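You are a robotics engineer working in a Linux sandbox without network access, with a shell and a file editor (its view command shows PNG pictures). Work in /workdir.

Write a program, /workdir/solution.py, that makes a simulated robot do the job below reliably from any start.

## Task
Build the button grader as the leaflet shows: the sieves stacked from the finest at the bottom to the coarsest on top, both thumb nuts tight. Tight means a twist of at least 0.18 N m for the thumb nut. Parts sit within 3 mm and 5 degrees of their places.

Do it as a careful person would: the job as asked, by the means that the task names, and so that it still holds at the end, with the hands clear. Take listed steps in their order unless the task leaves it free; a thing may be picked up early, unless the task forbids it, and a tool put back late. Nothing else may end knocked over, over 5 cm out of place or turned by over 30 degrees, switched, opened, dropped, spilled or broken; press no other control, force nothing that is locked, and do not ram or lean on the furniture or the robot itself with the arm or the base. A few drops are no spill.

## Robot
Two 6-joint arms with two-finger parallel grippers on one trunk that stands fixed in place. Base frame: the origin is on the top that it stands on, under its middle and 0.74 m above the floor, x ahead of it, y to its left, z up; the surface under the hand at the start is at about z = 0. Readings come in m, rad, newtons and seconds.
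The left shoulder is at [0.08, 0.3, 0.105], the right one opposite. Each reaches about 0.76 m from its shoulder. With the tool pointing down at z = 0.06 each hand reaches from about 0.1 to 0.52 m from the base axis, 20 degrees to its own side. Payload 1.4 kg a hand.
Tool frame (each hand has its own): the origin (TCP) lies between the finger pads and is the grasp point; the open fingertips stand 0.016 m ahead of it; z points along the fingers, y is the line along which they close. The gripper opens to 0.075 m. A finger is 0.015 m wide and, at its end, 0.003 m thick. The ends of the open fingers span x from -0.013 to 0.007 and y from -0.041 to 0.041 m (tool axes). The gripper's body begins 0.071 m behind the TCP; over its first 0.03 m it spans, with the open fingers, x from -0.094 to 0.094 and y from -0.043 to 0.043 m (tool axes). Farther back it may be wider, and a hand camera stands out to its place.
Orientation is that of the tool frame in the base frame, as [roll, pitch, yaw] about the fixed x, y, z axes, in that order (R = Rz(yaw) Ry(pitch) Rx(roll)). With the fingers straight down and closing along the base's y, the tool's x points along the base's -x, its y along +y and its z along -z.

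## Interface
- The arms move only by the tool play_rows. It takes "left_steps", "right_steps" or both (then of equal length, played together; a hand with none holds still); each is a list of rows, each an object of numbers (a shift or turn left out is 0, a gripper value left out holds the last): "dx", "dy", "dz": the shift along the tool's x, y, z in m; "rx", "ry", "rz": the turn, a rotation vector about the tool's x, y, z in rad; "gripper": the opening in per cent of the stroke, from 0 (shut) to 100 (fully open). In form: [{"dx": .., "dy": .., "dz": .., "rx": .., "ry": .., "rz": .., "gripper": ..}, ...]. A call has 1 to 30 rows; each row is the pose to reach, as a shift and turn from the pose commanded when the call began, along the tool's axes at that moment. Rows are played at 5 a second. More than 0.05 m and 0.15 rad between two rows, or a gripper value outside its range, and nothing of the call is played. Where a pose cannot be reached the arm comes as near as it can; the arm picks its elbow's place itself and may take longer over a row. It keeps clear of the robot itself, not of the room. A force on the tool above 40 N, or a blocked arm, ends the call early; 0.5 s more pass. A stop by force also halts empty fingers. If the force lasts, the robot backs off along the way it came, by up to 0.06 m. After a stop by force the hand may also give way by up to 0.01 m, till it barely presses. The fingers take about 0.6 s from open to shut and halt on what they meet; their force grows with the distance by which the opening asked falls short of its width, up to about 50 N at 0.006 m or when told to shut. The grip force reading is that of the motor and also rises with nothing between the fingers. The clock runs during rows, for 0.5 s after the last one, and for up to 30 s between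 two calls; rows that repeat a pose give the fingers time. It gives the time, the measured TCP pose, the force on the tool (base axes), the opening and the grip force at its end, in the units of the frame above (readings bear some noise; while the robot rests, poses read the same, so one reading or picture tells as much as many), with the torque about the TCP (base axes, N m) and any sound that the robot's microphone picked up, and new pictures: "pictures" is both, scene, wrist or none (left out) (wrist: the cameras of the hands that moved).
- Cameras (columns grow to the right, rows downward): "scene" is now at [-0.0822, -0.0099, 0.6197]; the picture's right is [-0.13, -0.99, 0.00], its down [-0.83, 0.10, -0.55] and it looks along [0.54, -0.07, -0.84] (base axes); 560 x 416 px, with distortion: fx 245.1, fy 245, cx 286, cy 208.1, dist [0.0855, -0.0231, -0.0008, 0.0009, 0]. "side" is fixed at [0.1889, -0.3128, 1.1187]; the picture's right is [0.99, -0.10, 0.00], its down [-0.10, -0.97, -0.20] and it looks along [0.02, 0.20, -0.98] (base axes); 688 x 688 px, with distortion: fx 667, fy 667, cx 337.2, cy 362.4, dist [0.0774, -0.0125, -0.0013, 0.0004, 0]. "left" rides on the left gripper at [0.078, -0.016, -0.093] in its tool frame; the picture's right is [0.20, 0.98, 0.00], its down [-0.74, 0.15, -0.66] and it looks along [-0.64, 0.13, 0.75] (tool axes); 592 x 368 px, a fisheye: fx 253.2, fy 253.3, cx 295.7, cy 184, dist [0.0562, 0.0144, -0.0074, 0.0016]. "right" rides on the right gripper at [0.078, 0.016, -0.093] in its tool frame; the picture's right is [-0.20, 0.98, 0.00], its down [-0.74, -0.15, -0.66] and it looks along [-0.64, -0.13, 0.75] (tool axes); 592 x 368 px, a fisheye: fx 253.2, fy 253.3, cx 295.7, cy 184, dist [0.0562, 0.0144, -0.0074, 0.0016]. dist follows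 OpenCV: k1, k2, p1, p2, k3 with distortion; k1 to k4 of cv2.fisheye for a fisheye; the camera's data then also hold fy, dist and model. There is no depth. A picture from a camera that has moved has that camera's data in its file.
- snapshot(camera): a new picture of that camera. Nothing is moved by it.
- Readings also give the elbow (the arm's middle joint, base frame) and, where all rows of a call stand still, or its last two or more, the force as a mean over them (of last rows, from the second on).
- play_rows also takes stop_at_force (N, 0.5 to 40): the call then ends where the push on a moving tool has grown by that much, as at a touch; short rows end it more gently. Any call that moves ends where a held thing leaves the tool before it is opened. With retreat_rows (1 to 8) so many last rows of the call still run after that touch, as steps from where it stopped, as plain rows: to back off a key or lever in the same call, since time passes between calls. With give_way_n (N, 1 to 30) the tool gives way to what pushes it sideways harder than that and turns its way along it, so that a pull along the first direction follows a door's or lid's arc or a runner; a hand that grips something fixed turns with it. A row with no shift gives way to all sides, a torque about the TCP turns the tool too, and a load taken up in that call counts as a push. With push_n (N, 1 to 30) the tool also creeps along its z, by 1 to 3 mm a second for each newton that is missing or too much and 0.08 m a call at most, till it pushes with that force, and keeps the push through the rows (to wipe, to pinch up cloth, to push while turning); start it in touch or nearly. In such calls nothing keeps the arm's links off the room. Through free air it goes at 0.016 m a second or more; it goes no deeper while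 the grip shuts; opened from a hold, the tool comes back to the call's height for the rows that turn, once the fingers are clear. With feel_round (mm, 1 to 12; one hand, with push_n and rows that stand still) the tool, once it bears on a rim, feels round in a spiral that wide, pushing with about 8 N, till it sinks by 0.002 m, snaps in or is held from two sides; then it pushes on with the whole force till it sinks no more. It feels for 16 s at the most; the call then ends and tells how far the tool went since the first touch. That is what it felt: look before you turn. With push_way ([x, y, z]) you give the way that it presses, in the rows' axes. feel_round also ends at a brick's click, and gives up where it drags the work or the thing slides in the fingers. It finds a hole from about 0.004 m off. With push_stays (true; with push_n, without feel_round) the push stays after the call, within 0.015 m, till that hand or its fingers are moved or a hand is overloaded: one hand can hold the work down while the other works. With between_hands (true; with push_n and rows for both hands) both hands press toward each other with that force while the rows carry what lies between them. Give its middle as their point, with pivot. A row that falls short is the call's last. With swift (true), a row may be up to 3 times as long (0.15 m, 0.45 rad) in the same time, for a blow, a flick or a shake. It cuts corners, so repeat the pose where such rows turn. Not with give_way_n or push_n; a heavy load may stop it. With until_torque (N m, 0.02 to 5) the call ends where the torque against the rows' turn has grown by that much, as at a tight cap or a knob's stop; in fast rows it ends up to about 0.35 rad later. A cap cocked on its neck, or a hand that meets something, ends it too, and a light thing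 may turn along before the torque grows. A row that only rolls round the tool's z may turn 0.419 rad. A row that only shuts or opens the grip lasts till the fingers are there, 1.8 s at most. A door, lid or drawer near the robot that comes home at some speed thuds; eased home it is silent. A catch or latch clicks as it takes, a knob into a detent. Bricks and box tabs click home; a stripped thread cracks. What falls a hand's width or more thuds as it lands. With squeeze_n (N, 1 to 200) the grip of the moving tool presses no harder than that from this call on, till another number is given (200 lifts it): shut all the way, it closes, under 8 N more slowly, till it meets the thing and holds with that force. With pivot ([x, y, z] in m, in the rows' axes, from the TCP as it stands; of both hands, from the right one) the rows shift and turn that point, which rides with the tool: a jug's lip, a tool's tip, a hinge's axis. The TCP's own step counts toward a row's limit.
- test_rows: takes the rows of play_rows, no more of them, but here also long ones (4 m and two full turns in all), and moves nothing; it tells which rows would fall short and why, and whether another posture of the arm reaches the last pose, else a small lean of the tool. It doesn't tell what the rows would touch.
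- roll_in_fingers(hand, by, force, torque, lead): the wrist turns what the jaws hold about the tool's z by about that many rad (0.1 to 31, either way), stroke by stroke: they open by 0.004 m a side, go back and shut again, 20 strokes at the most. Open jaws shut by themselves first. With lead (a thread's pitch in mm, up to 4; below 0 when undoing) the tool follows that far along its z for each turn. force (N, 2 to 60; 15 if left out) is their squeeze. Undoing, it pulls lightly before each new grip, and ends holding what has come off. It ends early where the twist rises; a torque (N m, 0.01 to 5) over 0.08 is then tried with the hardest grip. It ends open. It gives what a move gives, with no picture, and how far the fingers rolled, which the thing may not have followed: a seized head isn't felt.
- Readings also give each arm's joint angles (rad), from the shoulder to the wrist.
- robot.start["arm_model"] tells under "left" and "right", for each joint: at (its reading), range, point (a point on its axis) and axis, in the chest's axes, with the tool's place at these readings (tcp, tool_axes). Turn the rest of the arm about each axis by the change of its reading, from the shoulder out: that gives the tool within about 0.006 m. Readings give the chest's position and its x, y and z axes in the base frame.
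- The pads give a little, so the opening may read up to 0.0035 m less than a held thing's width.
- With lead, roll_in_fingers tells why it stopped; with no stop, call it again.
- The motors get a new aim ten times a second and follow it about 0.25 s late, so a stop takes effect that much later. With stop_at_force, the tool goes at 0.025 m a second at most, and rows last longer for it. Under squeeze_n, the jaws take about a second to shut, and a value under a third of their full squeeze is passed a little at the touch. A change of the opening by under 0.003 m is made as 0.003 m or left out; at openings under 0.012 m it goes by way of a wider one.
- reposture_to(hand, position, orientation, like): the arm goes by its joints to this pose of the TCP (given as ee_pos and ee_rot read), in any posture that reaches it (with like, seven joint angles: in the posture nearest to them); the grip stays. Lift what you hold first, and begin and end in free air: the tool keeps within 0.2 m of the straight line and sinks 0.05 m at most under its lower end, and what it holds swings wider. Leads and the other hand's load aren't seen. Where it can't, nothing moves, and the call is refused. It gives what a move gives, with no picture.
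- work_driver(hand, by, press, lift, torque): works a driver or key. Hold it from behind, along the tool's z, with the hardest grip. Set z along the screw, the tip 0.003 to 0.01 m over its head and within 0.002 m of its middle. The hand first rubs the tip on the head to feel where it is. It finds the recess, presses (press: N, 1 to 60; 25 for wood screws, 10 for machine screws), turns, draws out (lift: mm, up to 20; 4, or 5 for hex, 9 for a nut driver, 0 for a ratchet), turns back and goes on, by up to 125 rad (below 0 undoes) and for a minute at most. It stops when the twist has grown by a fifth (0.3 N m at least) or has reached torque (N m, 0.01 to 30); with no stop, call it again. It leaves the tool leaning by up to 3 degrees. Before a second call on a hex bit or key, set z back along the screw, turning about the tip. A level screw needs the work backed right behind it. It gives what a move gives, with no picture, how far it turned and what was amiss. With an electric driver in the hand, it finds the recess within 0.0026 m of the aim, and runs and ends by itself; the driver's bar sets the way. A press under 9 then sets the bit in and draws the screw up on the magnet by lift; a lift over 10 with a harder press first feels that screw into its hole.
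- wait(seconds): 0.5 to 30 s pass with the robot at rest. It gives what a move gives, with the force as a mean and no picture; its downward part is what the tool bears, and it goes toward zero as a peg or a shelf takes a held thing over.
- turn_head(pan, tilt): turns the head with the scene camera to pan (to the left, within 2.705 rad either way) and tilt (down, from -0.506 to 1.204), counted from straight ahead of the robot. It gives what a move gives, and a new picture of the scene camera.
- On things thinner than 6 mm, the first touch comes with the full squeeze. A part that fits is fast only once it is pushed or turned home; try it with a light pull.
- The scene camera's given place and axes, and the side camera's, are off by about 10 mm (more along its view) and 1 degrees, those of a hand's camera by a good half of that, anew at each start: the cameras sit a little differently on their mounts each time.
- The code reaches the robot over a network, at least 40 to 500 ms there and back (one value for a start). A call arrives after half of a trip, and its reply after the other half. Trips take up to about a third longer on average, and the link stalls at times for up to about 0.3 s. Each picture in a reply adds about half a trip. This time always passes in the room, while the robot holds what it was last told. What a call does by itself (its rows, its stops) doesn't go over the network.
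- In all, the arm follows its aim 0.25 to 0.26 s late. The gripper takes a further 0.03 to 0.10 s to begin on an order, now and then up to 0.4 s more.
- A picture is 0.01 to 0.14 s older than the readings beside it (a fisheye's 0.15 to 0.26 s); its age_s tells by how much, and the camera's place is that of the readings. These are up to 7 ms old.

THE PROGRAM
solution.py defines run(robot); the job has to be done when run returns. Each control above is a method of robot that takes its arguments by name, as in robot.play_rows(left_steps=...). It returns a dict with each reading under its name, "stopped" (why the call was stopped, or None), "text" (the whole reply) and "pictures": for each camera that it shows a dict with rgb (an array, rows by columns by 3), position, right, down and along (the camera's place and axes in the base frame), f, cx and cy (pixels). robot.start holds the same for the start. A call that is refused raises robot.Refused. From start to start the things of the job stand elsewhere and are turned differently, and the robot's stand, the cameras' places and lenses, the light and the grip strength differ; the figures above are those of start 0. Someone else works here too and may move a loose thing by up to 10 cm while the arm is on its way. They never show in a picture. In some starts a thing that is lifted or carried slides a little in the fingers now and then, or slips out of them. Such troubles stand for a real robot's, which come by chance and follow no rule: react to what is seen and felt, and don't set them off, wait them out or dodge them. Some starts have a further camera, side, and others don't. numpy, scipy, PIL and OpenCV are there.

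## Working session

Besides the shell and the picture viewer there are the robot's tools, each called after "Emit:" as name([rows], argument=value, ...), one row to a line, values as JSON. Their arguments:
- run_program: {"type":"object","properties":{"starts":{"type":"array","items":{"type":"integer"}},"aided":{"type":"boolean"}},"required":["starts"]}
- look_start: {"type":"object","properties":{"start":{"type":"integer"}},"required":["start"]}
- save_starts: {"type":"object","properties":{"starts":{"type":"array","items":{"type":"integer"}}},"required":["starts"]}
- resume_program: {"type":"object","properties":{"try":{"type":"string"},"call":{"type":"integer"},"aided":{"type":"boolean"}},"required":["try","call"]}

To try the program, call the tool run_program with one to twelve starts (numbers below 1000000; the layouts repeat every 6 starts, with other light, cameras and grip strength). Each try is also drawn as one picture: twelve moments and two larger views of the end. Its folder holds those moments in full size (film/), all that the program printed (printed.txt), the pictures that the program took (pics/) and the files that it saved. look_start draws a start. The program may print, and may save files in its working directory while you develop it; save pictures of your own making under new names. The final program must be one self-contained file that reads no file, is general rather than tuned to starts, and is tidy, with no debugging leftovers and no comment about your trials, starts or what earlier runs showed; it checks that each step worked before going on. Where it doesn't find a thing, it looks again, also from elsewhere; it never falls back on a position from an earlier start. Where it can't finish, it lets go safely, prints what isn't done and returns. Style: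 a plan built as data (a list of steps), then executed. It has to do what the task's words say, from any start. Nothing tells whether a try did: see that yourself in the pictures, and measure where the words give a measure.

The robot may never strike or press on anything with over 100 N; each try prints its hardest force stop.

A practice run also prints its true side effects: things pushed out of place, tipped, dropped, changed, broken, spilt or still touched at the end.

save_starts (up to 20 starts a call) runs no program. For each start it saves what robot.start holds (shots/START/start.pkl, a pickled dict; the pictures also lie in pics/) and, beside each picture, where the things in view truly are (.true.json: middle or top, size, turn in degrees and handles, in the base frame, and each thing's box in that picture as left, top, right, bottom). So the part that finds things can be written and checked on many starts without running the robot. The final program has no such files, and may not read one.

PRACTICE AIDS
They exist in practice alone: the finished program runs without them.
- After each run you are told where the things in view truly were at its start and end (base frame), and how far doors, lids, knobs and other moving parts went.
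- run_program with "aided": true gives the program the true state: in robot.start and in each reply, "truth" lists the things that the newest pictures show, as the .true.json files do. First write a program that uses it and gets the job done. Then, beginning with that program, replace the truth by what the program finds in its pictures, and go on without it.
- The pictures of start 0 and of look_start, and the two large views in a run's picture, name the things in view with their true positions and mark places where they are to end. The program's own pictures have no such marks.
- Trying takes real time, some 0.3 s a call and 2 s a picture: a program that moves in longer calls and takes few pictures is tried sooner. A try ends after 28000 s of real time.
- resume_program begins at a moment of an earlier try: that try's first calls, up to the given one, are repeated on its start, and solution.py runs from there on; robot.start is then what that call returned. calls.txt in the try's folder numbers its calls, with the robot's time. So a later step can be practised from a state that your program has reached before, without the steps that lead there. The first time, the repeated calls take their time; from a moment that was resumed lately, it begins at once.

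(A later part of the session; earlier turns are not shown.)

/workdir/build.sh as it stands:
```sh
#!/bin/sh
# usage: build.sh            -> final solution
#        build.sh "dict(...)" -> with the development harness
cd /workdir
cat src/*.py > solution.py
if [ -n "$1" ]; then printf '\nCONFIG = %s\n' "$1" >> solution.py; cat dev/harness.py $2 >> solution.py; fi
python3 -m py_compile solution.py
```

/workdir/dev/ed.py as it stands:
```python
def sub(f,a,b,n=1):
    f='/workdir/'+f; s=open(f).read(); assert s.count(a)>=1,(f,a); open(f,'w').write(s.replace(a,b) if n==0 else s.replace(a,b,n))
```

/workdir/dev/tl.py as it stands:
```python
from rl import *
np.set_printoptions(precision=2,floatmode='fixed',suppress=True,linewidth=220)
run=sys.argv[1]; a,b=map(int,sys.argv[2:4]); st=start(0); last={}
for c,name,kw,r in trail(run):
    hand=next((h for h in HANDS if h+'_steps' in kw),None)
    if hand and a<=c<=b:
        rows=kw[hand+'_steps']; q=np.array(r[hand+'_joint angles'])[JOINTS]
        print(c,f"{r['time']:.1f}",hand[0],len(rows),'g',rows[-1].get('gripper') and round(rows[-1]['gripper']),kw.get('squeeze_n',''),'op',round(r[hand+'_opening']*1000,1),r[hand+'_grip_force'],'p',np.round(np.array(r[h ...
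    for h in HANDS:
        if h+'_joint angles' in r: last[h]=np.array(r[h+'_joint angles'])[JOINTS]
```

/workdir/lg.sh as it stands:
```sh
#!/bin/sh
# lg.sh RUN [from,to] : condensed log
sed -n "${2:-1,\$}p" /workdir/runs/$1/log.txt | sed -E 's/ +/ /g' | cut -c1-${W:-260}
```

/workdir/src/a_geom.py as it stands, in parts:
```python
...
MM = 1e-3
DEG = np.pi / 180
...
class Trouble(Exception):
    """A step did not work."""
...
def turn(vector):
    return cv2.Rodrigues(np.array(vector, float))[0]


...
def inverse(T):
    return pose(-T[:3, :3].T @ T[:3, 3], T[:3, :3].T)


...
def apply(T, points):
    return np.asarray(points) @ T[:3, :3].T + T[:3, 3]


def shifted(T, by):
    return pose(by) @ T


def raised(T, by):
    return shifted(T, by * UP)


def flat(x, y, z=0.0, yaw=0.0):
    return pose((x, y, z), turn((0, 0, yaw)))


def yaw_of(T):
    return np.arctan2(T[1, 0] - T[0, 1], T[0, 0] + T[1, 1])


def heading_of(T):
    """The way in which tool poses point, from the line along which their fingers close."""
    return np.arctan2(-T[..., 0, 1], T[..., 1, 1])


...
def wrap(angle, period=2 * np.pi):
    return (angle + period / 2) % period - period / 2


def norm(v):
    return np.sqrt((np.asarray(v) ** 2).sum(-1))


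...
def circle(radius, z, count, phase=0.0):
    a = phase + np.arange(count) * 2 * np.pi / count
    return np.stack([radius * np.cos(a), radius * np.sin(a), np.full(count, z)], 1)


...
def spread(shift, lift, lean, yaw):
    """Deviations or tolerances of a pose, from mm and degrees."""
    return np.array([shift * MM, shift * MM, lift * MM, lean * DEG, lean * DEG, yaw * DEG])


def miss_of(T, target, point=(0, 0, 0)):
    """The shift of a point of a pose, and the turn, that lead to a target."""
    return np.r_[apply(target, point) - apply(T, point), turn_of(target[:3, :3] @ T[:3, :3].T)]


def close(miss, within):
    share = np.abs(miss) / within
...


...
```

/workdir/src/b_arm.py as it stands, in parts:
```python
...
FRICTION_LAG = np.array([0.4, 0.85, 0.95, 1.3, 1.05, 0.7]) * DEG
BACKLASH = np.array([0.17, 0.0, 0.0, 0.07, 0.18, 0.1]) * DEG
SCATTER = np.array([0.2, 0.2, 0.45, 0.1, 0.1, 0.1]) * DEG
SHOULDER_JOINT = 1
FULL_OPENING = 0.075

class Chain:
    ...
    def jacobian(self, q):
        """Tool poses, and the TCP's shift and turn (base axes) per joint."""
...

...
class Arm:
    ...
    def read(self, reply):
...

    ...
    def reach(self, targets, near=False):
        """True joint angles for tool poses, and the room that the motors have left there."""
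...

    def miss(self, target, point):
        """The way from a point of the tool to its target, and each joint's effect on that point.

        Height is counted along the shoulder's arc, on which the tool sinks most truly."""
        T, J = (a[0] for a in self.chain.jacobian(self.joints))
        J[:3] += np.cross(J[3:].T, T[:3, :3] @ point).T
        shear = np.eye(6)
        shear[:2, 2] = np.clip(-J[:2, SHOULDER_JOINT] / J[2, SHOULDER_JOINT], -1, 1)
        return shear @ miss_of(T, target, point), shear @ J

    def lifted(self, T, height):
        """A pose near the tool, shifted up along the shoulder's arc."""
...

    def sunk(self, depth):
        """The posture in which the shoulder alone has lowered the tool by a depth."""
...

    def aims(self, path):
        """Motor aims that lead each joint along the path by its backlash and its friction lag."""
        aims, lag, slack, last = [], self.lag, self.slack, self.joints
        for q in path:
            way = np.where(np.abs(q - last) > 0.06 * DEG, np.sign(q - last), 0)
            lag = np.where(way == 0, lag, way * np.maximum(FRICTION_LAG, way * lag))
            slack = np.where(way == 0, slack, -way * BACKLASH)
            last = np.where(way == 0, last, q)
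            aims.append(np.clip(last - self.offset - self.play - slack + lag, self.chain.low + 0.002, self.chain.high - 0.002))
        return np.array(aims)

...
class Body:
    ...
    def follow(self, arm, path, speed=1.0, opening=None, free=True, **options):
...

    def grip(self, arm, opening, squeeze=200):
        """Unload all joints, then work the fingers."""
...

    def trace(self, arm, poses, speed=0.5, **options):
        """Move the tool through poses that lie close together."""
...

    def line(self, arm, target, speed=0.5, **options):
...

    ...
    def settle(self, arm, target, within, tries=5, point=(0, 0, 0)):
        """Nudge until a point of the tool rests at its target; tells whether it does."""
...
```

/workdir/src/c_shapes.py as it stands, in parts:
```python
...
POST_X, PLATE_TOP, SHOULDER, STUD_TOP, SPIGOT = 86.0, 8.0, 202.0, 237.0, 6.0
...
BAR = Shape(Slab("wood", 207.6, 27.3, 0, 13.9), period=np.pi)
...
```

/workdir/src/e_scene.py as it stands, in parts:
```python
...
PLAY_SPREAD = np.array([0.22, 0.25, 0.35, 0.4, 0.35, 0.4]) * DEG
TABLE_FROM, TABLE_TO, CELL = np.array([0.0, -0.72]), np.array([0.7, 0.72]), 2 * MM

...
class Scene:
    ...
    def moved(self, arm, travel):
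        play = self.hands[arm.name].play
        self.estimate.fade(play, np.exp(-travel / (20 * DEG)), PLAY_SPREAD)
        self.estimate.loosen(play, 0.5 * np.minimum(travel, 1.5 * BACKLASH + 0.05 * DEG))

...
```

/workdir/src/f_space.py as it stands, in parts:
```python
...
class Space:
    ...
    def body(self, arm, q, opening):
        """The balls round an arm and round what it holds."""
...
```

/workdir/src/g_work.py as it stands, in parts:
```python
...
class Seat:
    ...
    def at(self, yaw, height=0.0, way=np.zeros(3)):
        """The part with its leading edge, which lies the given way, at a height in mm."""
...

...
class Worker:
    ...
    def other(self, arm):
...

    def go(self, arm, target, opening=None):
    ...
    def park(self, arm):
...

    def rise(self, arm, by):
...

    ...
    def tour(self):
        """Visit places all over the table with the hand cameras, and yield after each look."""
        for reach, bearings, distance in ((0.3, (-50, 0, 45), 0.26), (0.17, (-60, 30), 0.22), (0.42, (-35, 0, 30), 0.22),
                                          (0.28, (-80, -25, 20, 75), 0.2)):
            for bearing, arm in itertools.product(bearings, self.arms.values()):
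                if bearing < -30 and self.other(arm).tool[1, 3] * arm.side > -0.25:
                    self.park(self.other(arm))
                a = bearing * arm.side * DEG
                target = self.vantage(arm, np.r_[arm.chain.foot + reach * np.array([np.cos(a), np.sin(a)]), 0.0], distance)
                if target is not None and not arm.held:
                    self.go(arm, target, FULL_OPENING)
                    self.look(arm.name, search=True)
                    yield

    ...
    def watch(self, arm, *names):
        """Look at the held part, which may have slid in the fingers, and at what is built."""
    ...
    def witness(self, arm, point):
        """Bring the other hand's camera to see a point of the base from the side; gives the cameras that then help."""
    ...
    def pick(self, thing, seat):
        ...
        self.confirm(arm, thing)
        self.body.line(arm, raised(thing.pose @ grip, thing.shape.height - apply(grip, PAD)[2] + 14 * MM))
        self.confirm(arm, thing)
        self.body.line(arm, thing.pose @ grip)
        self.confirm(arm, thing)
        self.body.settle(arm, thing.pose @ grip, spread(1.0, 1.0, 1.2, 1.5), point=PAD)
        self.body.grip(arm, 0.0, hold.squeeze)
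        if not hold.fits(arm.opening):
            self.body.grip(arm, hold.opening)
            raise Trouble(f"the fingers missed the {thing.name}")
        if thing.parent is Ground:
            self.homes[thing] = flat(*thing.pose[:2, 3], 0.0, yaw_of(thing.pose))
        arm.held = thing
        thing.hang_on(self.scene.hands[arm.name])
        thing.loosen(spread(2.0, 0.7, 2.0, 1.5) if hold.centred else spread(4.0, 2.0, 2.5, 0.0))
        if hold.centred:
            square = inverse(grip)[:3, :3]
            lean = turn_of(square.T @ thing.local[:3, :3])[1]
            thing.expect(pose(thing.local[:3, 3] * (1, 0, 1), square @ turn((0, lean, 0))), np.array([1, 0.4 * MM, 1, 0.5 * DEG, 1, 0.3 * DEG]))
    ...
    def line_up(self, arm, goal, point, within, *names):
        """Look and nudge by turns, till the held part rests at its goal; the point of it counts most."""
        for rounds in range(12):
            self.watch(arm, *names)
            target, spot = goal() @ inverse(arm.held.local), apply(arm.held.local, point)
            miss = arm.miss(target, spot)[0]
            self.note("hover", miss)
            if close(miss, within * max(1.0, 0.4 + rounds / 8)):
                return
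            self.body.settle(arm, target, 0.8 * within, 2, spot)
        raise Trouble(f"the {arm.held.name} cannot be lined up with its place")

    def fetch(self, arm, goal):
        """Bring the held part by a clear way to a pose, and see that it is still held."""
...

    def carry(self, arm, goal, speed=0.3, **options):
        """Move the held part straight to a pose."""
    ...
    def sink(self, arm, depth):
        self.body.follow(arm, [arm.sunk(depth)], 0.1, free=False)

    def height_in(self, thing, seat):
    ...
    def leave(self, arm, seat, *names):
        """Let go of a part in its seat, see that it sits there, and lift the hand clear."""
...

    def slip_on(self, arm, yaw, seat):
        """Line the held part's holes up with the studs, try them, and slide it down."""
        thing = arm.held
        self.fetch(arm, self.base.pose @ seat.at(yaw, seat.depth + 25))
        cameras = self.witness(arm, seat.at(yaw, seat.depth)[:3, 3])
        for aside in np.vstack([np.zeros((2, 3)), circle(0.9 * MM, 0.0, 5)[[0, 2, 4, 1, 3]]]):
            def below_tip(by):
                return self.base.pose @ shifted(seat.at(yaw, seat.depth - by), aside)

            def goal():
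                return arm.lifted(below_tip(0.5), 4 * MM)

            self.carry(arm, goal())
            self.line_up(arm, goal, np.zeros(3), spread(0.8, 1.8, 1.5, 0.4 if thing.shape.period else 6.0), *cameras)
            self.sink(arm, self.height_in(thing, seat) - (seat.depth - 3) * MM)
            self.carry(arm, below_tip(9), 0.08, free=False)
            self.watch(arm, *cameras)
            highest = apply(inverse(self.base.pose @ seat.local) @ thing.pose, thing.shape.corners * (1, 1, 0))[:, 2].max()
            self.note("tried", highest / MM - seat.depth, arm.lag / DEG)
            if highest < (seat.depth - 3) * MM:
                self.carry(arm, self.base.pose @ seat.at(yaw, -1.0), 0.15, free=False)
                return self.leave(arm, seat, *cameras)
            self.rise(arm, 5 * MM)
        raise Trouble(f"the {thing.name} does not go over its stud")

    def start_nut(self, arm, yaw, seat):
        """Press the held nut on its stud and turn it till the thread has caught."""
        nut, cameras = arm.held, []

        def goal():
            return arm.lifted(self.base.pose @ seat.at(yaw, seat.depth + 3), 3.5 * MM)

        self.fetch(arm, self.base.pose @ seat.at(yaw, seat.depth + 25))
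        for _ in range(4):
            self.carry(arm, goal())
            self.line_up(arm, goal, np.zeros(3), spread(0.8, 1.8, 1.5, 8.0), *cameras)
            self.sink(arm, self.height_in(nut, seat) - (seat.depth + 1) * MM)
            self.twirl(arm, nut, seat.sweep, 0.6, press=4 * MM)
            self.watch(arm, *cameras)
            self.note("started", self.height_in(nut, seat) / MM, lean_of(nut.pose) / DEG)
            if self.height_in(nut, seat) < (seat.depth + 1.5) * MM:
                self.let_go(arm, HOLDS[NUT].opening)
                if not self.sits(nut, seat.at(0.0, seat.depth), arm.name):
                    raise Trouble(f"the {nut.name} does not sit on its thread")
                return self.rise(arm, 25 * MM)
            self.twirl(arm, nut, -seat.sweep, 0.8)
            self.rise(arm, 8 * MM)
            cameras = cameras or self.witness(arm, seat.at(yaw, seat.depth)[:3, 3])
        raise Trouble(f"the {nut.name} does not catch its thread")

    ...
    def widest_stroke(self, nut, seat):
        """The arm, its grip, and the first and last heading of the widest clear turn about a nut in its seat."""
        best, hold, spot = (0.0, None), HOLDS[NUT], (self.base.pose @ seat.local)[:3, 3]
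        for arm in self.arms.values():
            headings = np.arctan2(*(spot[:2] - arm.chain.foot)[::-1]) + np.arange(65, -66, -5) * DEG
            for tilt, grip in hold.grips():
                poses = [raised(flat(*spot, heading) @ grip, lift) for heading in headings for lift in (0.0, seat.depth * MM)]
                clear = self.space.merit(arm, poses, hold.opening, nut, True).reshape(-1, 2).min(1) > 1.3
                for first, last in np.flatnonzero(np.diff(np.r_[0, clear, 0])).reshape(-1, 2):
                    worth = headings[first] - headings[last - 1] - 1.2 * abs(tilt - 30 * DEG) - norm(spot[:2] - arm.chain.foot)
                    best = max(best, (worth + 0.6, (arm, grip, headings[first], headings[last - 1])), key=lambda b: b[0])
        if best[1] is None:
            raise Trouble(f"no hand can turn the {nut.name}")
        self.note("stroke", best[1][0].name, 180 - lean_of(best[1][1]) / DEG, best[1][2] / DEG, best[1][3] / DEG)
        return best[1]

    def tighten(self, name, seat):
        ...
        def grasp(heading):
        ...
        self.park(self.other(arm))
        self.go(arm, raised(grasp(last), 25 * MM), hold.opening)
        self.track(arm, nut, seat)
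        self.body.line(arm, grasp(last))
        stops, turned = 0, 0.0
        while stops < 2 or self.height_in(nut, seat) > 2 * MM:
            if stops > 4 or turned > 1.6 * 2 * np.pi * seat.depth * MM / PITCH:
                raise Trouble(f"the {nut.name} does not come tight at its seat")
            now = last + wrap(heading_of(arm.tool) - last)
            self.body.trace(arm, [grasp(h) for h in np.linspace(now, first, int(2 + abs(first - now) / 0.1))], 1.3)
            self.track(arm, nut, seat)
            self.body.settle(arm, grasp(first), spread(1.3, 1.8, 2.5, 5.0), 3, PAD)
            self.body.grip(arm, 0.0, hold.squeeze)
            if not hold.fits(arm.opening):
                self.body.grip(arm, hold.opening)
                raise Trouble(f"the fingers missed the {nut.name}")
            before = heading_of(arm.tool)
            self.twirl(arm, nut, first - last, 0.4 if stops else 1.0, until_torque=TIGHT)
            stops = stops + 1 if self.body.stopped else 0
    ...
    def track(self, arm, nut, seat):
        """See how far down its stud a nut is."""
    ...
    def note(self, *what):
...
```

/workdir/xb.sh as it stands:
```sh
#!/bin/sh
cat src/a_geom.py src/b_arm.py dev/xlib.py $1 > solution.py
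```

```bash
cd /workdir && python3 - <<'EOF'
import sys; sys.path.insert(0,'dev')
from ed import sub
f='src/b_arm.py'
sub(f,'BACKLASH = np.array([0.17, 0.0, 0.0, 0.07, 0.18, 0.1]) * DEG','BACKLASH = np.array([0.17, 0.0, 0.0, 0.0, 0.0, 0.0]) * DEG')
sub(f,'SHOULDER_JOINT = 1\n','')
s=open(f).read()
a=s.index('    def miss(self, target, point):'); b=s.index('    def aims(self, path):')
s=s[:a]+'''    def arc(self):
        """The shoulder or the elbow, whichever lowers the tool more steeply: its turn and the tool's shift for each metre up."""
        J = self.chain.jacobian(self.joints)[1][0]
        joint = min((1, 2), key=lambda j: norm(J[:2, j]) / abs(J[2, j]) + 0.1 * j)
        return np.eye(6)[joint] / J[2, joint], J[:3, joint] / J[2, joint]

    def miss(self, target, point):
        """The way from a point of the tool to its target, and each joint's effect on that point.

        Height is counted along the arc, on which the tool sinks most truly, and lean about the held part's axes."""
        T, J = (a[0] for a in self.chain.jacobian(self.joints))
        J[:3] += np.cross(J[3:].T, T[:3, :3] @ point).T
        axes = np.eye(6)
        axes[:2, 2] = -self.arc()[1][:2]
        if self.held:
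            axes[3:, 3:] = turn((0, 0, -yaw_of(self.held.pose)))
        return axes @ miss_of(T, target, point), axes @ J

'''+s[b:]
open(f,'w').write(s)
f='src/e_scene.py'
sub(f,'0.5 * np.minimum(travel, 1.5 * BACKLASH + 0.05 * DEG)','np.minimum(0.5 * travel, LOOSENESS)')
sub(f,'TABLE_FROM, TABLE_TO','LOOSENESS = np.array([0.11, 0.03, 0.03, 0.09, 0.16, 0.12]) * DEG\nTABLE_FROM, TABLE_TO')
f='src/g_work.py'
sub(f,'''        self.body.follow(arm, [arm.sunk(depth)], 0.1, free=False)''','''        self.body.follow(arm, [arm.joints - depth * arm.arc()[0]], 0.1, free=False)''')
sub(f,'''            self.body.settle(arm, target, 0.8 * within, 2, spot)''','''            if close(miss, 2 * within + spread(2.0, 2.0, 0.0, 1.0)):
                self.body.settle(arm, target, 0.8 * within, 2, spot)
            else:
                self.carry(arm, goal())''')
s=open(f).read()
a=s.index('    def slip_on('); b=s.index('    def start_nut(')
s=s[:a]+'''    def slip_on(self, arm, yaw, seat):
        """Line the held part's holes up with the studs, try them, and slide it down."""
        thing, holes = arm.held, np.outer((-1, 1), (POST_X * MM * (arm.held.shape is BAR), 0, 0))
        within = spread(0.8, 2.0, 0.8, 0.4) * (1, 1, 1, 3, 1, 1) if thing.shape is BAR else spread(0.8, 2.0, 2.5, 6.0)
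        self.fetch(arm, self.base.pose @ seat.at(yaw, seat.depth + 25))
        cameras = self.witness(arm, seat.at(yaw, seat.depth)[:3, 3])
        for aside in np.vstack([np.zeros((2, 3)), circle(0.9 * MM, 0.0, 5)[[0, 2, 4, 1, 3]]]):
            def goal():
                return shifted(self.base.pose @ shifted(seat.at(yaw, seat.depth), aside), 4 * MM * arm.arc()[1])

            self.carry(arm, goal())
            self.line_up(arm, goal, np.zeros(3), within, *cameras)
            self.sink(arm, self.height_in(thing, seat) - (seat.depth - 7) * MM)
            self.watch(arm, *cameras)
            highest = apply(inverse(self.base.pose @ seat.local) @ thing.pose, holes)[:, 2].max()
            self.note("tried", highest / MM - seat.depth, list(np.round(arm.lag / DEG, 2)))
            if highest < (seat.depth - 1.8) * MM:
                self.carry(arm, self.base.pose @ seat.at(yaw, -1.0), 0.12, free=False, stop_at_force=25)
                return self.leave(arm, seat, *cameras)
            self.sink(arm, -6 * MM)
        raise Trouble(f"the {thing.name} does not go over its stud")

'''+s[b:]
open(f,'w').write(s)
sub(f,'''            return arm.lifted(self.base.pose @ seat.at(yaw, seat.depth + 3), 3.5 * MM)''','''            return shifted(self.base.pose @ seat.at(yaw, seat.depth + 3), 4 * MM * arm.arc()[1])''')
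sub(f,'spread(0.8, 1.8, 1.5, 8.0), *cameras','spread(1.0, 2.2, 2.0, 8.0), *cameras')
sub(f,'''                    best = max(best, (worth + 0.6, (arm, grip, headings[first], headings[last - 1])), key=lambda b: b[0])''','''                    above = raised(flat(*spot, (headings[first] + headings[last - 1]) / 2) @ grip, (seat.depth + 25) * MM)
                    if arm.reach(above)[1] > 2 * DEG:
                        best = max(best, (worth + 0.6, (arm, grip, headings[first], headings[last - 1])), key=lambda b: b[0])''')
sub(f,'''        self.park(self.other(arm))
        self.go(arm, raised(grasp(last), 25 * MM), hold.opening)
        self.track(arm, nut, seat)
        self.body.line(arm, grasp(last))
''','''        def swing(heading):
            now = heading + wrap(heading_of(arm.tool) - heading)
            self.body.trace(arm, [grasp(h) for h in np.linspace(now, heading, int(2 + abs(heading - now) / 0.1))], 1.3)

        self.park(self.other(arm))
        self.go(arm, raised(grasp((first + last) / 2), 22 * MM), hold.opening)
        self.track(arm, nut, seat)
        self.body.line(arm, grasp((first + last) / 2))
''')
sub(f,'''            now = last + wrap(heading_of(arm.tool) - last)
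            self.body.trace(arm, [grasp(h) for h in np.linspace(now, first, int(2 + abs(first - now) / 0.1))], 1.3)
''','''            swing(first)
''')
sub(f,'''            self.body.grip(arm, hold.opening)
        self.rise(arm, 35 * MM)''','''            self.body.grip(arm, hold.opening)
        swing((first + last) / 2)
        self.rise(arm, 28 * MM)''')
EOF
grep -n "lifted\|sunk(" src/*.py; ./build.sh "dict(first=16,resume=('023_start1',1172))"
```

```text
(no output)
```

```bash
cd /workdir && ./build.sh "dict(first=11,resume=({1166:('019_start1',690),1218:('019_start2',688)},0))"
```

```text
(no output)
```

Emit:
resume_program(try="019_start1", call=690, aided=true)

```text
start 1: the program ran to its end; ended at 2683 s after 681 calls; force stops 0; side effects: none; picture: runs/024_start1/film.png
truly, at the start (base frame, m): grader base middle [0.246, -0.065, 0.118], turned -96.0 degrees; catch pan middle [0.212, -0.249, 0.013], turned -85.0 degrees; sieve middle [0.369, 0.258, 0.015], turned -111.0 degrees; sieve middle [0.223, -0.397, 0.015], turned -115.0 degrees; sieve middle [0.206, 0.129, 0.015], turned -90.0 degrees; sieve middle [0.407, -0.262, 0.015], turned -88.0 degrees; sieve middle [0.216, 0.269, 0.015], turned -89.0 degrees; sieve middle [0.368, 0.13, 0.015], turned -72.0 degrees; grader lid middle [0.366, -0.397, 0.014], turned -89.0 degrees; clamp bar middle [0.409, -0.083, 0.007], turned -96.0 degrees; rubber washer middle [0.369, 0.392, 0.005], turned -63.0 degrees; rubber washer middle [0.317, -0.476, 0.005], turned -95.0 degrees; thumb nut middle [0.28, 0.367, 0.009], turned -84.0 degrees; thumb nut middle [0.195, -0.517, 0.009], turned -121.0 degrees; leaflet middle [0.554, 0.213, 0.133], turned -90.0 degrees
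truly, at the end (base frame, m): grader base middle [0.246, -0.065, 0.118], turned -97.0 degrees; catch pan middle [0.247, -0.064, 0.022], turned -46.0 degrees; sieve middle [0.247, -0.063, 0.044], turned 65.0 degrees; sieve middle [0.248, -0.064, 0.068], turned -25.0 degrees; sieve middle [0.248, -0.064, 0.092], turned -107.0 degrees; sieve middle [0.247, -0.064, 0.116], turned -50.0 degrees; sieve middle [0.247, -0.063, 0.14], turned 154.0 degrees; sieve middle [0.247, -0.063, 0.164], turned -97.0 degrees; grader lid middle [0.247, -0.062, 0.187], turned -38.0 degrees; clamp bar middle [0.246, -0.065, 0.21], turned -96.0 degrees; rubber washer middle [0.256, 0.02, 0.221], turned -139.0 degrees; rubber washer middle [0.237, -0.15, 0.221], turned 18.0 degrees; thumb nut middle [0.256, 0.021, 0.235], turned -148.0 degrees; thumb nut middle [0.236, -0.15, 0.235], turned 9.0 degrees; leaflet middle [0.554, 0.213, 0.133], turned -90.0 degrees
truly, parts that move: light switch rocker turns from -7 (shut) to 7 (open) degrees: 7 at the start, 7 to 7 on the way, 7 at the end
[706] Trying to put the bar over the studs: the bar is no longer seen in the fingers.
[922] Trying to start the right nut: the right arm was stopped: stopped in row 12 (right hand): the held thing left the tool; the commanded pose is now the measured one.
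[940] Trying to start the right nut: the right nut is no longer seen in the fingers.
[1212] Trying to tighten the right nut: the right nut does not come tight at its seat.
[1371] The grader is built.
[1371] END t=2683 pics=149 cpu=55 real=4864
```

```bash
cd /workdir && W=200 ./lg.sh 024_start1 | grep -v " look " | cut -c1-130
```

```text
[690 0s] STEP 11 put the bar over the studs t=0 pics=0 cpu=0 real=0
[690 0s] chose 4.53 right 140.0 [-28.1 0.0 17.4 0.0 0.0 0.0]
[706 1192s] STOPPED stopped in row 6 (right hand): the held thing left the tool; the commanded pose is now the measured one
[706 1192s] Trying to put the bar over the studs: the bar is no longer seen in the fingers.
[708 1193s] chose 4.68 right 140.0 [-28.1 0.0 17.4 0.0 0.0 0.0]
[730 1227s] hover [-3.7 -6.3 5.6 0.8 -0.7 0.3]
[734 1231s] hover [ 2.0 1.9 -0.1 -0.0 -0.4 0.5]
[739 1237s] hover [ 0.3 -0.3 -1.7 0.8 0.2 -0.0]
[743 1241s] tried -1.08 [np.float64(-0.05), np.float64(0.3), np.float64(1.62), np.float64(0.53), np.float64(0.18), np.float64(-0.0
[748 1247s] hover [ 0.2 1.7 -0.1 0.5 -0.1 -0.1]
[752 1251s] hover [-0.1 0.2 -0.6 0.4 0.3 -0.0]
[756 1255s] tried -2.38 [np.float64(-0.0), np.float64(0.23), np.float64(1.44), np.float64(0.81), np.float64(0.07), np.float64(0.0)
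[761 1264s] sits [-0.3 -0.6 0.1] 0.32 0.43 0.86
[763 1269s] STEP 12 put the left washer on t=1269 pics=25 cpu=8 real=206
[763 1269s] chose 4.86 left 145.0 [-7.3 0.0 17.0 0.0 0.0 0.0]
[786 1316s] hover [-1.8 3.2 2.4 0.5 0.1 0.2]
[790 1320s] hover [ 0.8 -2.0 0.0 -0.1 0.1 -0.1]
[794 1324s] hover [-0.4 0.1 -0.7 -0.3 0.6 0.0]
[798 1328s] tried -2.3 [np.float64(0.17), np.float64(0.0), np.float64(1.76), np.float64(-0.1), np.float64(-0.02), np.float64(0.12)
[803 1335s] sits [ 0.5 -0.2 0.2] 0.68 0.38 0.81
[805 1340s] STEP 13 put the right washer on t=1340 pics=40 cpu=12 real=329
[805 1340s] chose 5.02 right 145.0 [-7.3 0.0 17.0 0.0 0.0 0.0]
[828 1387s] hover [-3.8 -2.0 -1.3 1.5 -0.3 0.2]
[832 1391s] hover [-1.3 -2.4 -0.2 0.0 0.1 0.2]
[837 1397s] hover [-1.4 1.4 -1.9 -0.2 0.8 1.5]
[842 1403s] hover [-1.5 0.5 1.0 -1.9 0.4 1.4]
[847 1408s] hover [ 0.1 0.0 -1.2 -1.6 1.1 0.4]
[851 1413s] tried -4.68 [np.float64(0.34), np.float64(0.19), np.float64(1.13), np.float64(0.45), np.float64(0.02), np.float64(-0.8
[856 1420s] sits [ 0.8 -0.6 0.3] 0.91 0.45 0.89
[858 1426s] STEP 14 start the left nut t=1426 pics=59 cpu=18 real=465
[858 1426s] chose 5.28 left 140.0 [-8.1 0.0 18.4 0.0 0.0 0.0]
[881 1466s] hover [-0.7 -1.3 -1.0 -0.4 0.7 -0.5]
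[884 1470s] hover [ 0.2 -0.2 -0.6 0.1 0.8 -0.8]
[888 1478s] started 10.17 0.72
[895 1493s] hover [-0.0 -0.5 -1.7 0.2 0.2 -0.1]
[900 1502s] started 6.72 1.49
[903 1507s] sits [ 0.0 -0.3 -0.5] 1.35 -0.12 0.94
[904 1509s] STEP 15 start the right nut t=1509 pics=72 cpu=22 real=666
[904 1509s] chose 5.56 right 140.0 [-8.1 0.0 18.4 0.0 0.0 0.0]
[922 1546s] STOPPED stopped in row 12 (right hand): the held thing left the tool; the commanded pose is now the measured one
[922 1546s] Trying to start the right nut: the right arm was stopped: stopped in row 12 (right hand): the held thing left the tool
[924 1547s] chose 5.32 right 145.0 [-7.3 0.0 19.0 0.0 0.0 0.0]
[940 1572s] STOPPED stopped in row 6 (right hand): the held thing left the tool; the commanded pose is now the measured one
[940 1572s] Trying to start the right nut: the right nut is no longer seen in the fingers.
[942 1573s] chose 5.2 right 145.0 [-7.3 0.0 19.0 0.0 0.0 0.0]
[964 1610s] hover [-7.0 0.5 0.7 1.9 1.0 1.3]
[967 1613s] hover [-2.6 0.1 -0.1 0.5 0.3 0.7]
[970 1617s] hover [-0.5 0.2 -0.3 -0.1 0.1 0.7]
[974 1626s] started 7.13 0.89
[977 1630s] sits [ 0.0 -1.5 -0.9] 1.6 -0.49 0.98
[978 1632s] STEP 16 tighten the left nut t=1632 pics=91 cpu=29 real=891
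[978 1632s] stroke left 50.0 4.0 -116.0
[991 1666s] turned 119.17 [ 12.0 -10.0 8.0] [-9.0 -0.9 -2.7] 7.39
[998 1688s] turned 119.19 [ 17.0 -11.0 8.0] [-8.5 -1.2 -1.5] 7.06
[1007 1713s] turned 118.68 [18.0 -5.0 14.0] [-8.1 -0.5 -0.8] 6.76
[1014 1735s] turned 119.11 [12.0 -4.0 13.0] [-8.2 -0.2 -0.4] 6.51
[1020 1755s] turned 118.28 [20.0 14.0 14.0] [-7.7 0.1 -1.3] 6.0
[1027 1776s] turned 119.26 [ 16.0 -11.0 12.0] [-8.6 1.1 -2.0] 5.63
[1033 1796s] turned 119.14 [22.0 -5.0 12.0] [-8.5 -0.8 -1.6] 5.18
[1040 1819s] turned 119.06 [14.0 -1.0 13.0] [-8.1 0.4 -2.3] 4.88
[1047 1842s] turned 119.19 [ 4.0 0.0 13.0] [-8.7 1.9 -1.0] 4.48
[1054 1863s] turned 118.88 [24.0 -3.0 13.0] [-8.4 0.1 -0.9] 4.21
[1061 1886s] turned 119.14 [ 8.0 -7.0 11.0] [-8.7 0.5 -1.9] 3.7
[1070 1910s] turned 118.62 [24.0 11.0 11.0] [-8.2 -0.3 -1.0] 3.18
[1076 1931s] turned 118.92 [19.0 1.0 12.0] [-8.6 -0.5 -0.3] 2.88
[1083 1953s] turned 118.86 [20.0 4.0 13.0] [-8.7 -0.4 -0.5] 2.38
[1090 1976s] turned 119.12 [ 17.0 -11.0 9.0] [-8.2 0.0 -2.1] 2.0
[1096 1996s] turned 118.86 [ 9.0 1.0 12.0] [-8.4 -0.4 -1.6] 1.66
[1104 2021s] turned 119.13 [ 18.0 -12.0 10.0] [-9.2 -0.3 -1.8] 1.21
[1111 2041s] STOPPED stopped in row 20 (left hand): the torque grew by the amount asked; the commanded pose is now the measured on
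[1111 2041s] turned 90.58 [ -1.0 7.0 -41.0] [ 5.8 -0.7 4.7] 0.77
[1118 2054s] STOPPED stopped in row 5 (left hand): the torque grew by the amount asked; the commanded pose is now the measured one
[1118 2054s] turned 2.64 [-12.0 -2.0 -51.0] [ 1.5 8.3 -1.9] 0.46
[1121 2062s] STEP 17 tighten the right nut t=2062 pics=111 cpu=37 real=2392
[1121 2062s] stroke right 35.0 85.44 -4.56
[1132 2091s] turned 89.37 [28.0 20.0 16.0] [ 1.7 -5.2 0.0] 8.0
[1138 2108s] turned 88.74 [14.0 -3.0 16.0] [ 0.7 -5.6 -0.2] 7.74
[1144 2120s] STOPPED stopped in row 4 (right hand): the torque grew by the amount asked; the commanded pose is now the measured on
[1144 2120s] turned 8.99 [ 3.0 30.0 -13.0] [-4.4 0.8 0.3] 7.4
[1150 2133s] STOPPED stopped in row 10 (right hand): the torque grew by the amount asked; the commanded pose is now the measured o
[1150 2133s] turned 16.18 [ 13.0 13.0 -13.0] [-2.0 0.6 -0.3] 7.35
[1157 2154s] turned 89.21 [30.0 20.0 16.0] [ 2.3 -7.0 -0.7] 7.31
[1163 2167s] STOPPED stopped in row 4 (right hand): the torque grew by the amount asked; the commanded pose is now the measured on
[1163 2167s] turned 13.0 [ -5.0 34.0 -13.0] [-3.0 2.4 0.0] 6.94
[1172 2191s] turned 88.37 [ 4.0 4.0 18.0] [ 0.6 -5.3 0.0] 6.92
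[1178 2208s] turned 88.14 [-8.0 9.0 11.0] [ 0.4 -4.6 0.6] 6.66
[1185 2221s] STOPPED stopped in row 4 (right hand): the torque grew by the amount asked; the commanded pose is now the measured on
[1185 2221s] turned 7.79 [ 8.0 25.0 -16.0] [-4.3 2.0 -0.1] 6.38
[1192 2236s] STOPPED stopped in row 15 (right hand): the torque grew by the amount asked; the commanded pose is now the measured o
[1192 2236s] turned 25.94 [ 2.0 31.0 -17.0] [-2.0 1.5 -0.3] 6.23
[1199 2249s] STOPPED stopped in row 9 (right hand): the torque grew by the amount asked; the commanded pose is now the measured on
[1199 2249s] turned 13.18 [ 11.0 -1.0 -12.0] [-2.1 -0.3 -0.4] 6.1
[1205 2259s] STOPPED stopped in row 4 (right hand): the torque grew by the amount asked; the commanded pose is now the measured on
[1205 2259s] turned 1.71 [-8.0 11.0 -2.0] [-2.4 0.4 -0.8] 6.17
[1211 2273s] STOPPED stopped in row 16 (right hand): the torque grew by the amount asked; the commanded pose is now the measured o
[1211 2273s] turned 29.88 [11.0 15.0 -6.0] [-1.4 -0.1 -1.0] 6.09
[1212 2275s] Trying to tighten the right nut: the right nut does not come tight at its seat.
[1213 2277s] stroke right 35.0 84.71 -5.29
[1223 2299s] turned 89.25 [16.0 15.0 15.0] [ 2.8 -5.1 0.7] 5.91
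[1229 2316s] turned 89.07 [23.0 1.0 14.0] [ 2.4 -5.5 -0.7] 5.61
[1236 2335s] turned 88.56 [ 5.0 5.0 16.0] [ 1.6 -5.0 -0.2] 5.37
[1242 2347s] STOPPED stopped in row 4 (right hand): the torque grew by the amount asked; the commanded pose is now the measured on
[1242 2347s] turned 6.3 [ 17.0 22.0 -18.0] [-3.7 0.4 0.6] 5.14
[1248 2359s] STOPPED stopped in row 10 (right hand): the torque grew by the amount asked; the commanded pose is now the measured o
[1248 2359s] turned 16.41 [ 1.0 32.0 -17.0] [-1.8 1.4 -0.2] 5.1
[1255 2381s] turned 88.82 [25.0 3.0 15.0] [ 1.8 -6.1 -0.9] 5.05
[1261 2398s] turned 88.38 [-11.0 8.0 18.0] [ 0.9 -4.2 -0.1] 4.75
[1267 2416s] turned 88.75 [-2.0 -3.0 13.0] [ 1.4 -4.6 -1.4] 4.43
[1273 2433s] turned 88.43 [ 1.0 13.0 19.0] [ 1.9 -5.6 -0.1] 4.1
[1279 2450s] turned 88.54 [ 4.0 4.0 17.0] [ 1.8 -4.4 1.2] 3.79
[1286 2470s] turned 88.39 [-5.0 11.0 15.0] [ 2.0 -4.3 0.4] 3.53
[1292 2482s] STOPPED stopped in row 4 (right hand): the torque grew by the amount asked; the commanded pose is now the measured on
[1292 2482s] turned 7.92 [ 11.0 11.0 -19.0] [-3.2 0.6 0.5] 3.19
[1299 2502s] turned 88.7 [30.0 16.0 18.0] [ 1.6 -6.2 0.1] 3.2
[1305 2521s] turned 88.67 [ 4.0 3.0 17.0] [ 1.9 -5.3 -0.4] 2.84
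[1312 2540s] turned 88.84 [16.0 13.0 21.0] [ 2.4 -5.3 -0.8] 2.52
[1319 2555s] STOPPED stopped in row 8 (right hand): the torque grew by the amount asked; the commanded pose is now the measured on
[1319 2555s] turned 25.97 [ 13.0 19.0 -17.0] [-1.3 2.0 -0.1] 2.25
[1326 2566s] STOPPED stopped in row 4 (right hand): the torque grew by the amount asked; the commanded pose is now the measured on
[1326 2566s] turned 2.57 [11.0 22.0 -3.0] [-1.6 0.0 -0.2] 2.22
[1333 2587s] turned 89.17 [11.0 14.0 17.0] [ 2.3 -5.8 0.3] 2.16
[1339 2605s] turned 88.29 [-12.0 17.0 16.0] [ 2.2 -3.8 0.4] 1.8
[1346 2623s] turned 88.76 [ 2.0 16.0 14.0] [ 2.7 -5.6 0.2] 1.5
[1354 2644s] turned 89.0 [-10.0 9.0 15.0] [ 1.5 -4.7 0.2] 1.1
[1360 2660s] STOPPED stopped in row 15 (right hand): the torque grew by the amount asked; the commanded pose is now the measured o
[1360 2660s] turned 68.7 [ 0.0 5.0 -34.0] [-1.0 3.3 4.1] 0.86
[1367 2672s] STOPPED stopped in row 3 (right hand): the torque grew by the amount asked; the commanded pose is now the measured on
[1367 2672s] turned 0.87 [-5.0 36.0 11.0] [-1.7 -0.5 -0.1] 0.57
[1370 2679s] STEP 18 take the hands clear t=2679 pics=149 cpu=55 real=4860
[1371 2683s] The grader is built.
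[1371 2683s] END t=2683 pics=149 cpu=55 real=4864
```

View /workdir/runs/024_start1/film.png

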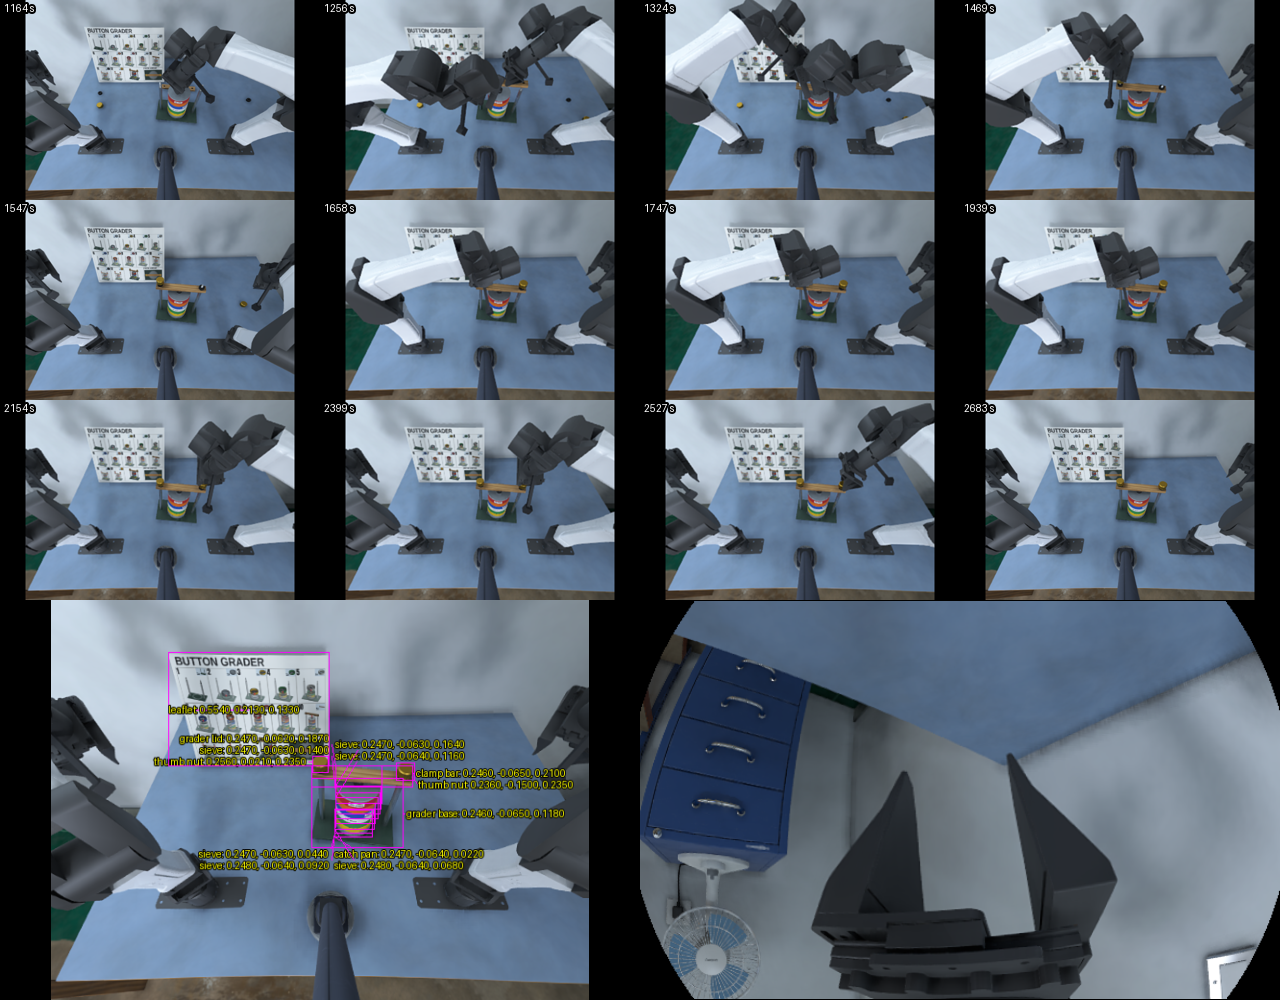

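```bash
cd /workdir && python3 dev/tl.py 024_start1 1090 1121 | cut -c1-170; python3 dev/tl.py 024_start1 919 923 | cut -c1-170;  python3 dev/tl.py 024_start1 1158 1172 | cut -c1-170; grep -n "\[11[0-2][0-9] " runs/024_start1/log.txt | grep look | cut -c1-200
```

```text
1090 1975.9 l 26 g None  op 31.1 60.0 p [262.3, 28.9, 247.5] F [-8.2, 0.0, -2.1] T 0.09 dq [ -35.81   -0.29    1.03   -1.32  -97.80 -141.58] 
1091 1978.1 l 6 g 69 200 op 52.2 0.0 p [262.0, 28.8, 247.6] F [2.1, -1.8, 3.7] T -0.04 dq [ 0.00  0.00  0.06 -0.06  0.00  0.11] 
1092 1982.9 l 20 g None  op 52.2 0.0 p [249.9, 23.0, 245.0] F [0.4, 9.0, -7.6] T -0.05 dq [ 36.04   0.69  -1.38   1.60  97.63 140.37] 
1095 1987.3 l 6 g 0.0 200 op 31.1 60.0 p [250.3, 23.5, 245.6] F [0.5, 0.3, 0.4] T 0.01 dq [-0.06 -0.11 -0.11 -0.23 -0.11  0.40] 
1096 1996.2 l 26 g None  op 31.1 59.2 p [262.4, 29.3, 247.0] F [-8.4, -0.4, -1.6] T 0.12 dq [ -36.21   -1.78    3.04   -3.61  -98.03 -141.58] 
1097 1998.4 l 6 g 69 200 op 51.8 0.1 p [263.0, 28.5, 245.5] F [5.3, -2.5, 5.0] T -0.05 dq [ 0.00 -0.11  0.57 -0.80 -0.06  0.46] 
1098 2003.2 l 20 g None  op 51.8 0.0 p [250.3, 24.0, 245.0] F [1.7, 9.1, -7.8] T -0.09 dq [ 36.10   1.03  -2.18   2.75  97.86 139.11] 
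1101 2006.5 l 4 g None  op 51.8 0.0 p [249.6, 24.5, 244.8] F [0.5, 7.6, -6.3] T -0.05 dq [-0.11  0.00 -0.11 -0.11 -0.29  0.11] 
1102 2008.3 l 4 g None  op 51.8 0.1 p [250.1, 24.4, 245.0] F [0.2, 5.8, -5.4] T -0.02 dq [0.00 0.00 0.00 0.00 0.00 0.00] 
1103 2011.0 l 6 g 0.0 200 op 31.1 59.9 p [250.5, 23.5, 245.2] F [0.9, 4.1, 0.2] T -0.02 dq [-0.11  0.00  0.00 -0.17 -0.11  0.40] 
1104 2021.0 l 26 g None  op 31.1 59.7 p [262.3, 29.2, 246.8] F [-9.2, -0.3, -1.8] T 0.1 dq [ -35.87   -0.40    1.15   -1.55  -97.63 -141.41] 
1105 2023.2 l 6 g 69 200 op 52.2 0.1 p [262.2, 27.9, 244.9] F [6.3, -1.2, 4.4] T -0.01 dq [ 0.06 -0.06  0.69 -0.80 -0.06  0.92] 
1106 2028.0 l 20 g None  op 52.2 0.2 p [249.7, 23.6, 244.1] F [1.7, 7.3, -7.9] T -0.07 dq [ 35.92   0.69  -1.83   2.35  97.57 139.40] 
1109 2031.4 l 4 g None  op 52.2 0.1 p [249.5, 24.1, 244.5] F [0.8, 4.7, -3.3] T -0.07 dq [ 0.00  0.00  0.00 -0.17 -0.11  0.40] 
1110 2033.6 l 6 g 0.0 200 op 31.1 59.8 p [249.8, 23.1, 244.6] F [1.4, 1.9, 0.4] T -0.06 dq [ 0.00  0.00  0.00 -0.23  0.00  0.17] 
1111 2040.9 l 26 g None  op 31.1 59.9 p [257.3, 29.4, 245.0] F [5.8, -0.7, 4.7] T -0.41 dq [ -30.02  -17.48   20.80  -30.08  -79.58 -101.76] stopped in row 20 (left hand)
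1112 2043.1 l 6 g 69 200 op 52.2 0.1 p [257.5, 30.1, 244.6] F [3.9, -0.9, 3.4] T -0.13 dq [ 0.00 -0.11  0.00 -0.11  0.57  1.20] 
1113 2047.2 l 16 g None  op 52.2 0.0 p [250.0, 25.4, 243.2] F [1.1, 8.6, -7.5] T -0.1 dq [ 30.02  18.79 -22.00  32.49  79.64 101.47] 
1116 2050.6 l 4 g None  op 52.2 0.1 p [251.5, 23.3, 244.0] F [0.0, 6.8, -5.2] T -0.04 dq [-0.23  0.11 -0.11 -0.69 -0.11  0.17] 
1117 2052.7 l 6 g 0.0 200 op 31.1 59.7 p [251.7, 23.7, 245.3] F [0.1, 6.0, -0.1] T -0.09 dq [ 0.00  0.00 -0.29  0.46  0.00  0.92] 
1118 2054.4 l 21 g None  op 31.1 60.2 p [251.9, 23.8, 245.3] F [1.5, 8.3, -1.9] T -0.51 dq [-0.17 -2.12  2.58 -3.61 -0.57 -4.01] stopped in row 5 (left hand): the torque 
1119 2056.6 l 6 g 69 200 op 52.2 0.0 p [250.6, 25.3, 244.7] F [-0.1, 7.5, -6.5] T -0.05 dq [ 0.00  0.11 -0.06  1.03  0.00  1.72] 
1120 2059.8 l 12 g None  op 52.2 0.1 p [257.8, 34.0, 242.9] F [1.4, -5.8, 4.6] T 0.15 dq [-17.65 -24.01  27.27 -38.90 -46.64 -72.88] 
1121 2061.5 l 5 g None  op 52.2 0.1 p [256.3, 33.5, 267.7] F [-3.0, 4.7, -7.9] T 0.09 dq [ 0.11  1.89 -7.28  5.50 -0.57 -0.74] 
919 1540.2 r 8 g None  op 31.1 59.8 p [186.8, -520.4, 86.3] F [0.8, -0.9, -6.5] T -0.04 dq [  0.34  -5.61 -11.12  17.59   0.29   0.17] 
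922 1545.7 r 18 g None  op 0.0 43.0 p [294.6, -427.1, 158.6] F [-1.3, 0.2, -0.3] T -0.01 dq [ 29.39   3.90 -18.22  15.01  -6.30  -9.40] stopped in row 12 (right hand): th
1158 2156.5 r 6 g 69 200 op 52.2 0.0 p [224.8, -141.6, 256.6] F [0.6, 1.2, 1.5] T -0.09 dq [ 0.00 -0.06 -0.11  0.06  0.11  0.00] 
1159 2160.3 r 15 g None  op 52.2 0.1 p [236.2, -152.6, 262.1] F [-4.3, 1.6, -6.9] T -0.11 dq [ -29.91    1.66   -1.55    2.64  -59.42 -107.31] 
1162 2164.6 r 6 g 0.0 200 op 31.1 59.9 p [234.4, -152.0, 262.5] F [1.5, -0.5, -0.1] T -0.01 dq [ 0.23  0.00  0.00  0.00 -0.11 -0.40] 
1163 2166.6 r 19 g None  op 31.1 59.8 p [232.7, -152.2, 263.0] F [-3.0, 2.4, 0.0] T -0.13 dq [ 2.29 -4.98  4.18 -7.45  5.61 16.33] stopped in row 4 (right hand): the torq
1164 2168.8 r 6 g 69 200 op 52.2 0.0 p [234.2, -152.5, 262.6] F [-3.2, 1.2, -5.2] T -0.12 dq [-0.11  0.23  0.00  0.06 -0.11 -1.60] 
1165 2170.5 r 4 g None  op 52.2 0.2 p [234.0, -152.3, 260.5] F [-5.9, 1.9, -6.0] T -0.12 dq [ -2.12   5.10  -4.01   7.62  -5.39 -14.90] 
1168 2174.1 r 4 g None  op 52.2 0.1 p [234.7, -153.5, 260.4] F [-3.3, 1.0, -3.2] T -0.15 dq [-0.23  0.00  0.00  0.00  0.00 -0.17] 
1169 2175.6 r 4 g None  op 52.2 0.0 p [235.1, -151.9, 260.6] F [-4.0, -0.5, -6.3] T -0.02 dq [ 0.00  0.11  0.00 -0.11 -0.46 -0.40] 
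1170 2177.8 r 6 g 0.0 200 op 30.8 59.9 p [235.2, -151.6, 260.6] F [-3.1, 0.4, 0.1] T -0.03 dq [ 0.11  0.00  0.00  0.00  0.00 -0.34] 
1171 2186.2 r 22 g None  op 30.8 59.9 p [228.4, -147.7, 262.3] F [4.3, -2.1, 3.4] T 0.15 dq [ 13.52 -10.60   8.37 -16.10  27.16  53.23] 
1172 2191.4 r 22 g None  op 30.8 60.5 p [225.1, -141.7, 257.3] F [0.6, -5.3, 0.0] T 0.18 dq [15.87  7.62 -6.07 11.23 31.91 53.92] 
155:[1100 2004s]    look left base:0.93 left washer:0.44 | base [-5.2 -5.9  0.6] tilt 0.1/0 yaw -2.1; right nut [-7.6 -5.9 -0.0] tilt 0.1/0;
157:[1108 2029s]    look left base:1.00 red:0.50 left washer:0.49 | base [-5.2 -5.8  0.6] tilt 0.1/0 yaw -2.1; right nut [-8.7 -5.8 -0.0] tilt 0.1/0;
160:[1115 2048s]    look left base:0.97 red:0.50 left washer:0.15 | base [-5.1 -5.8  0.6] tilt 0.1/0 yaw -2.3; right nut [-8.8 -5.7 -0.0] tilt 0.1/0;
165:[1125 2073s]    look right base:0.93 white:0.46 red:0.59 right nut:0.88 right washer:0.46 | base [-3.3 -6.7  0.6] tilt 0.1/0 yaw -1.3; right nut [-5.2 -7.0 -0.3] tilt 0.1/0;
166:[1129 2079s]    look right base:0.91 white:0.52 blue:0.45 red:0.51 right nut:0.87 left washer:0.58 | base [-3.3 -6.6  0.6] tilt 0.1/0 yaw -1.2; right nut [-5.0 -6.8 -0.0] tilt 0.0/0;
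```

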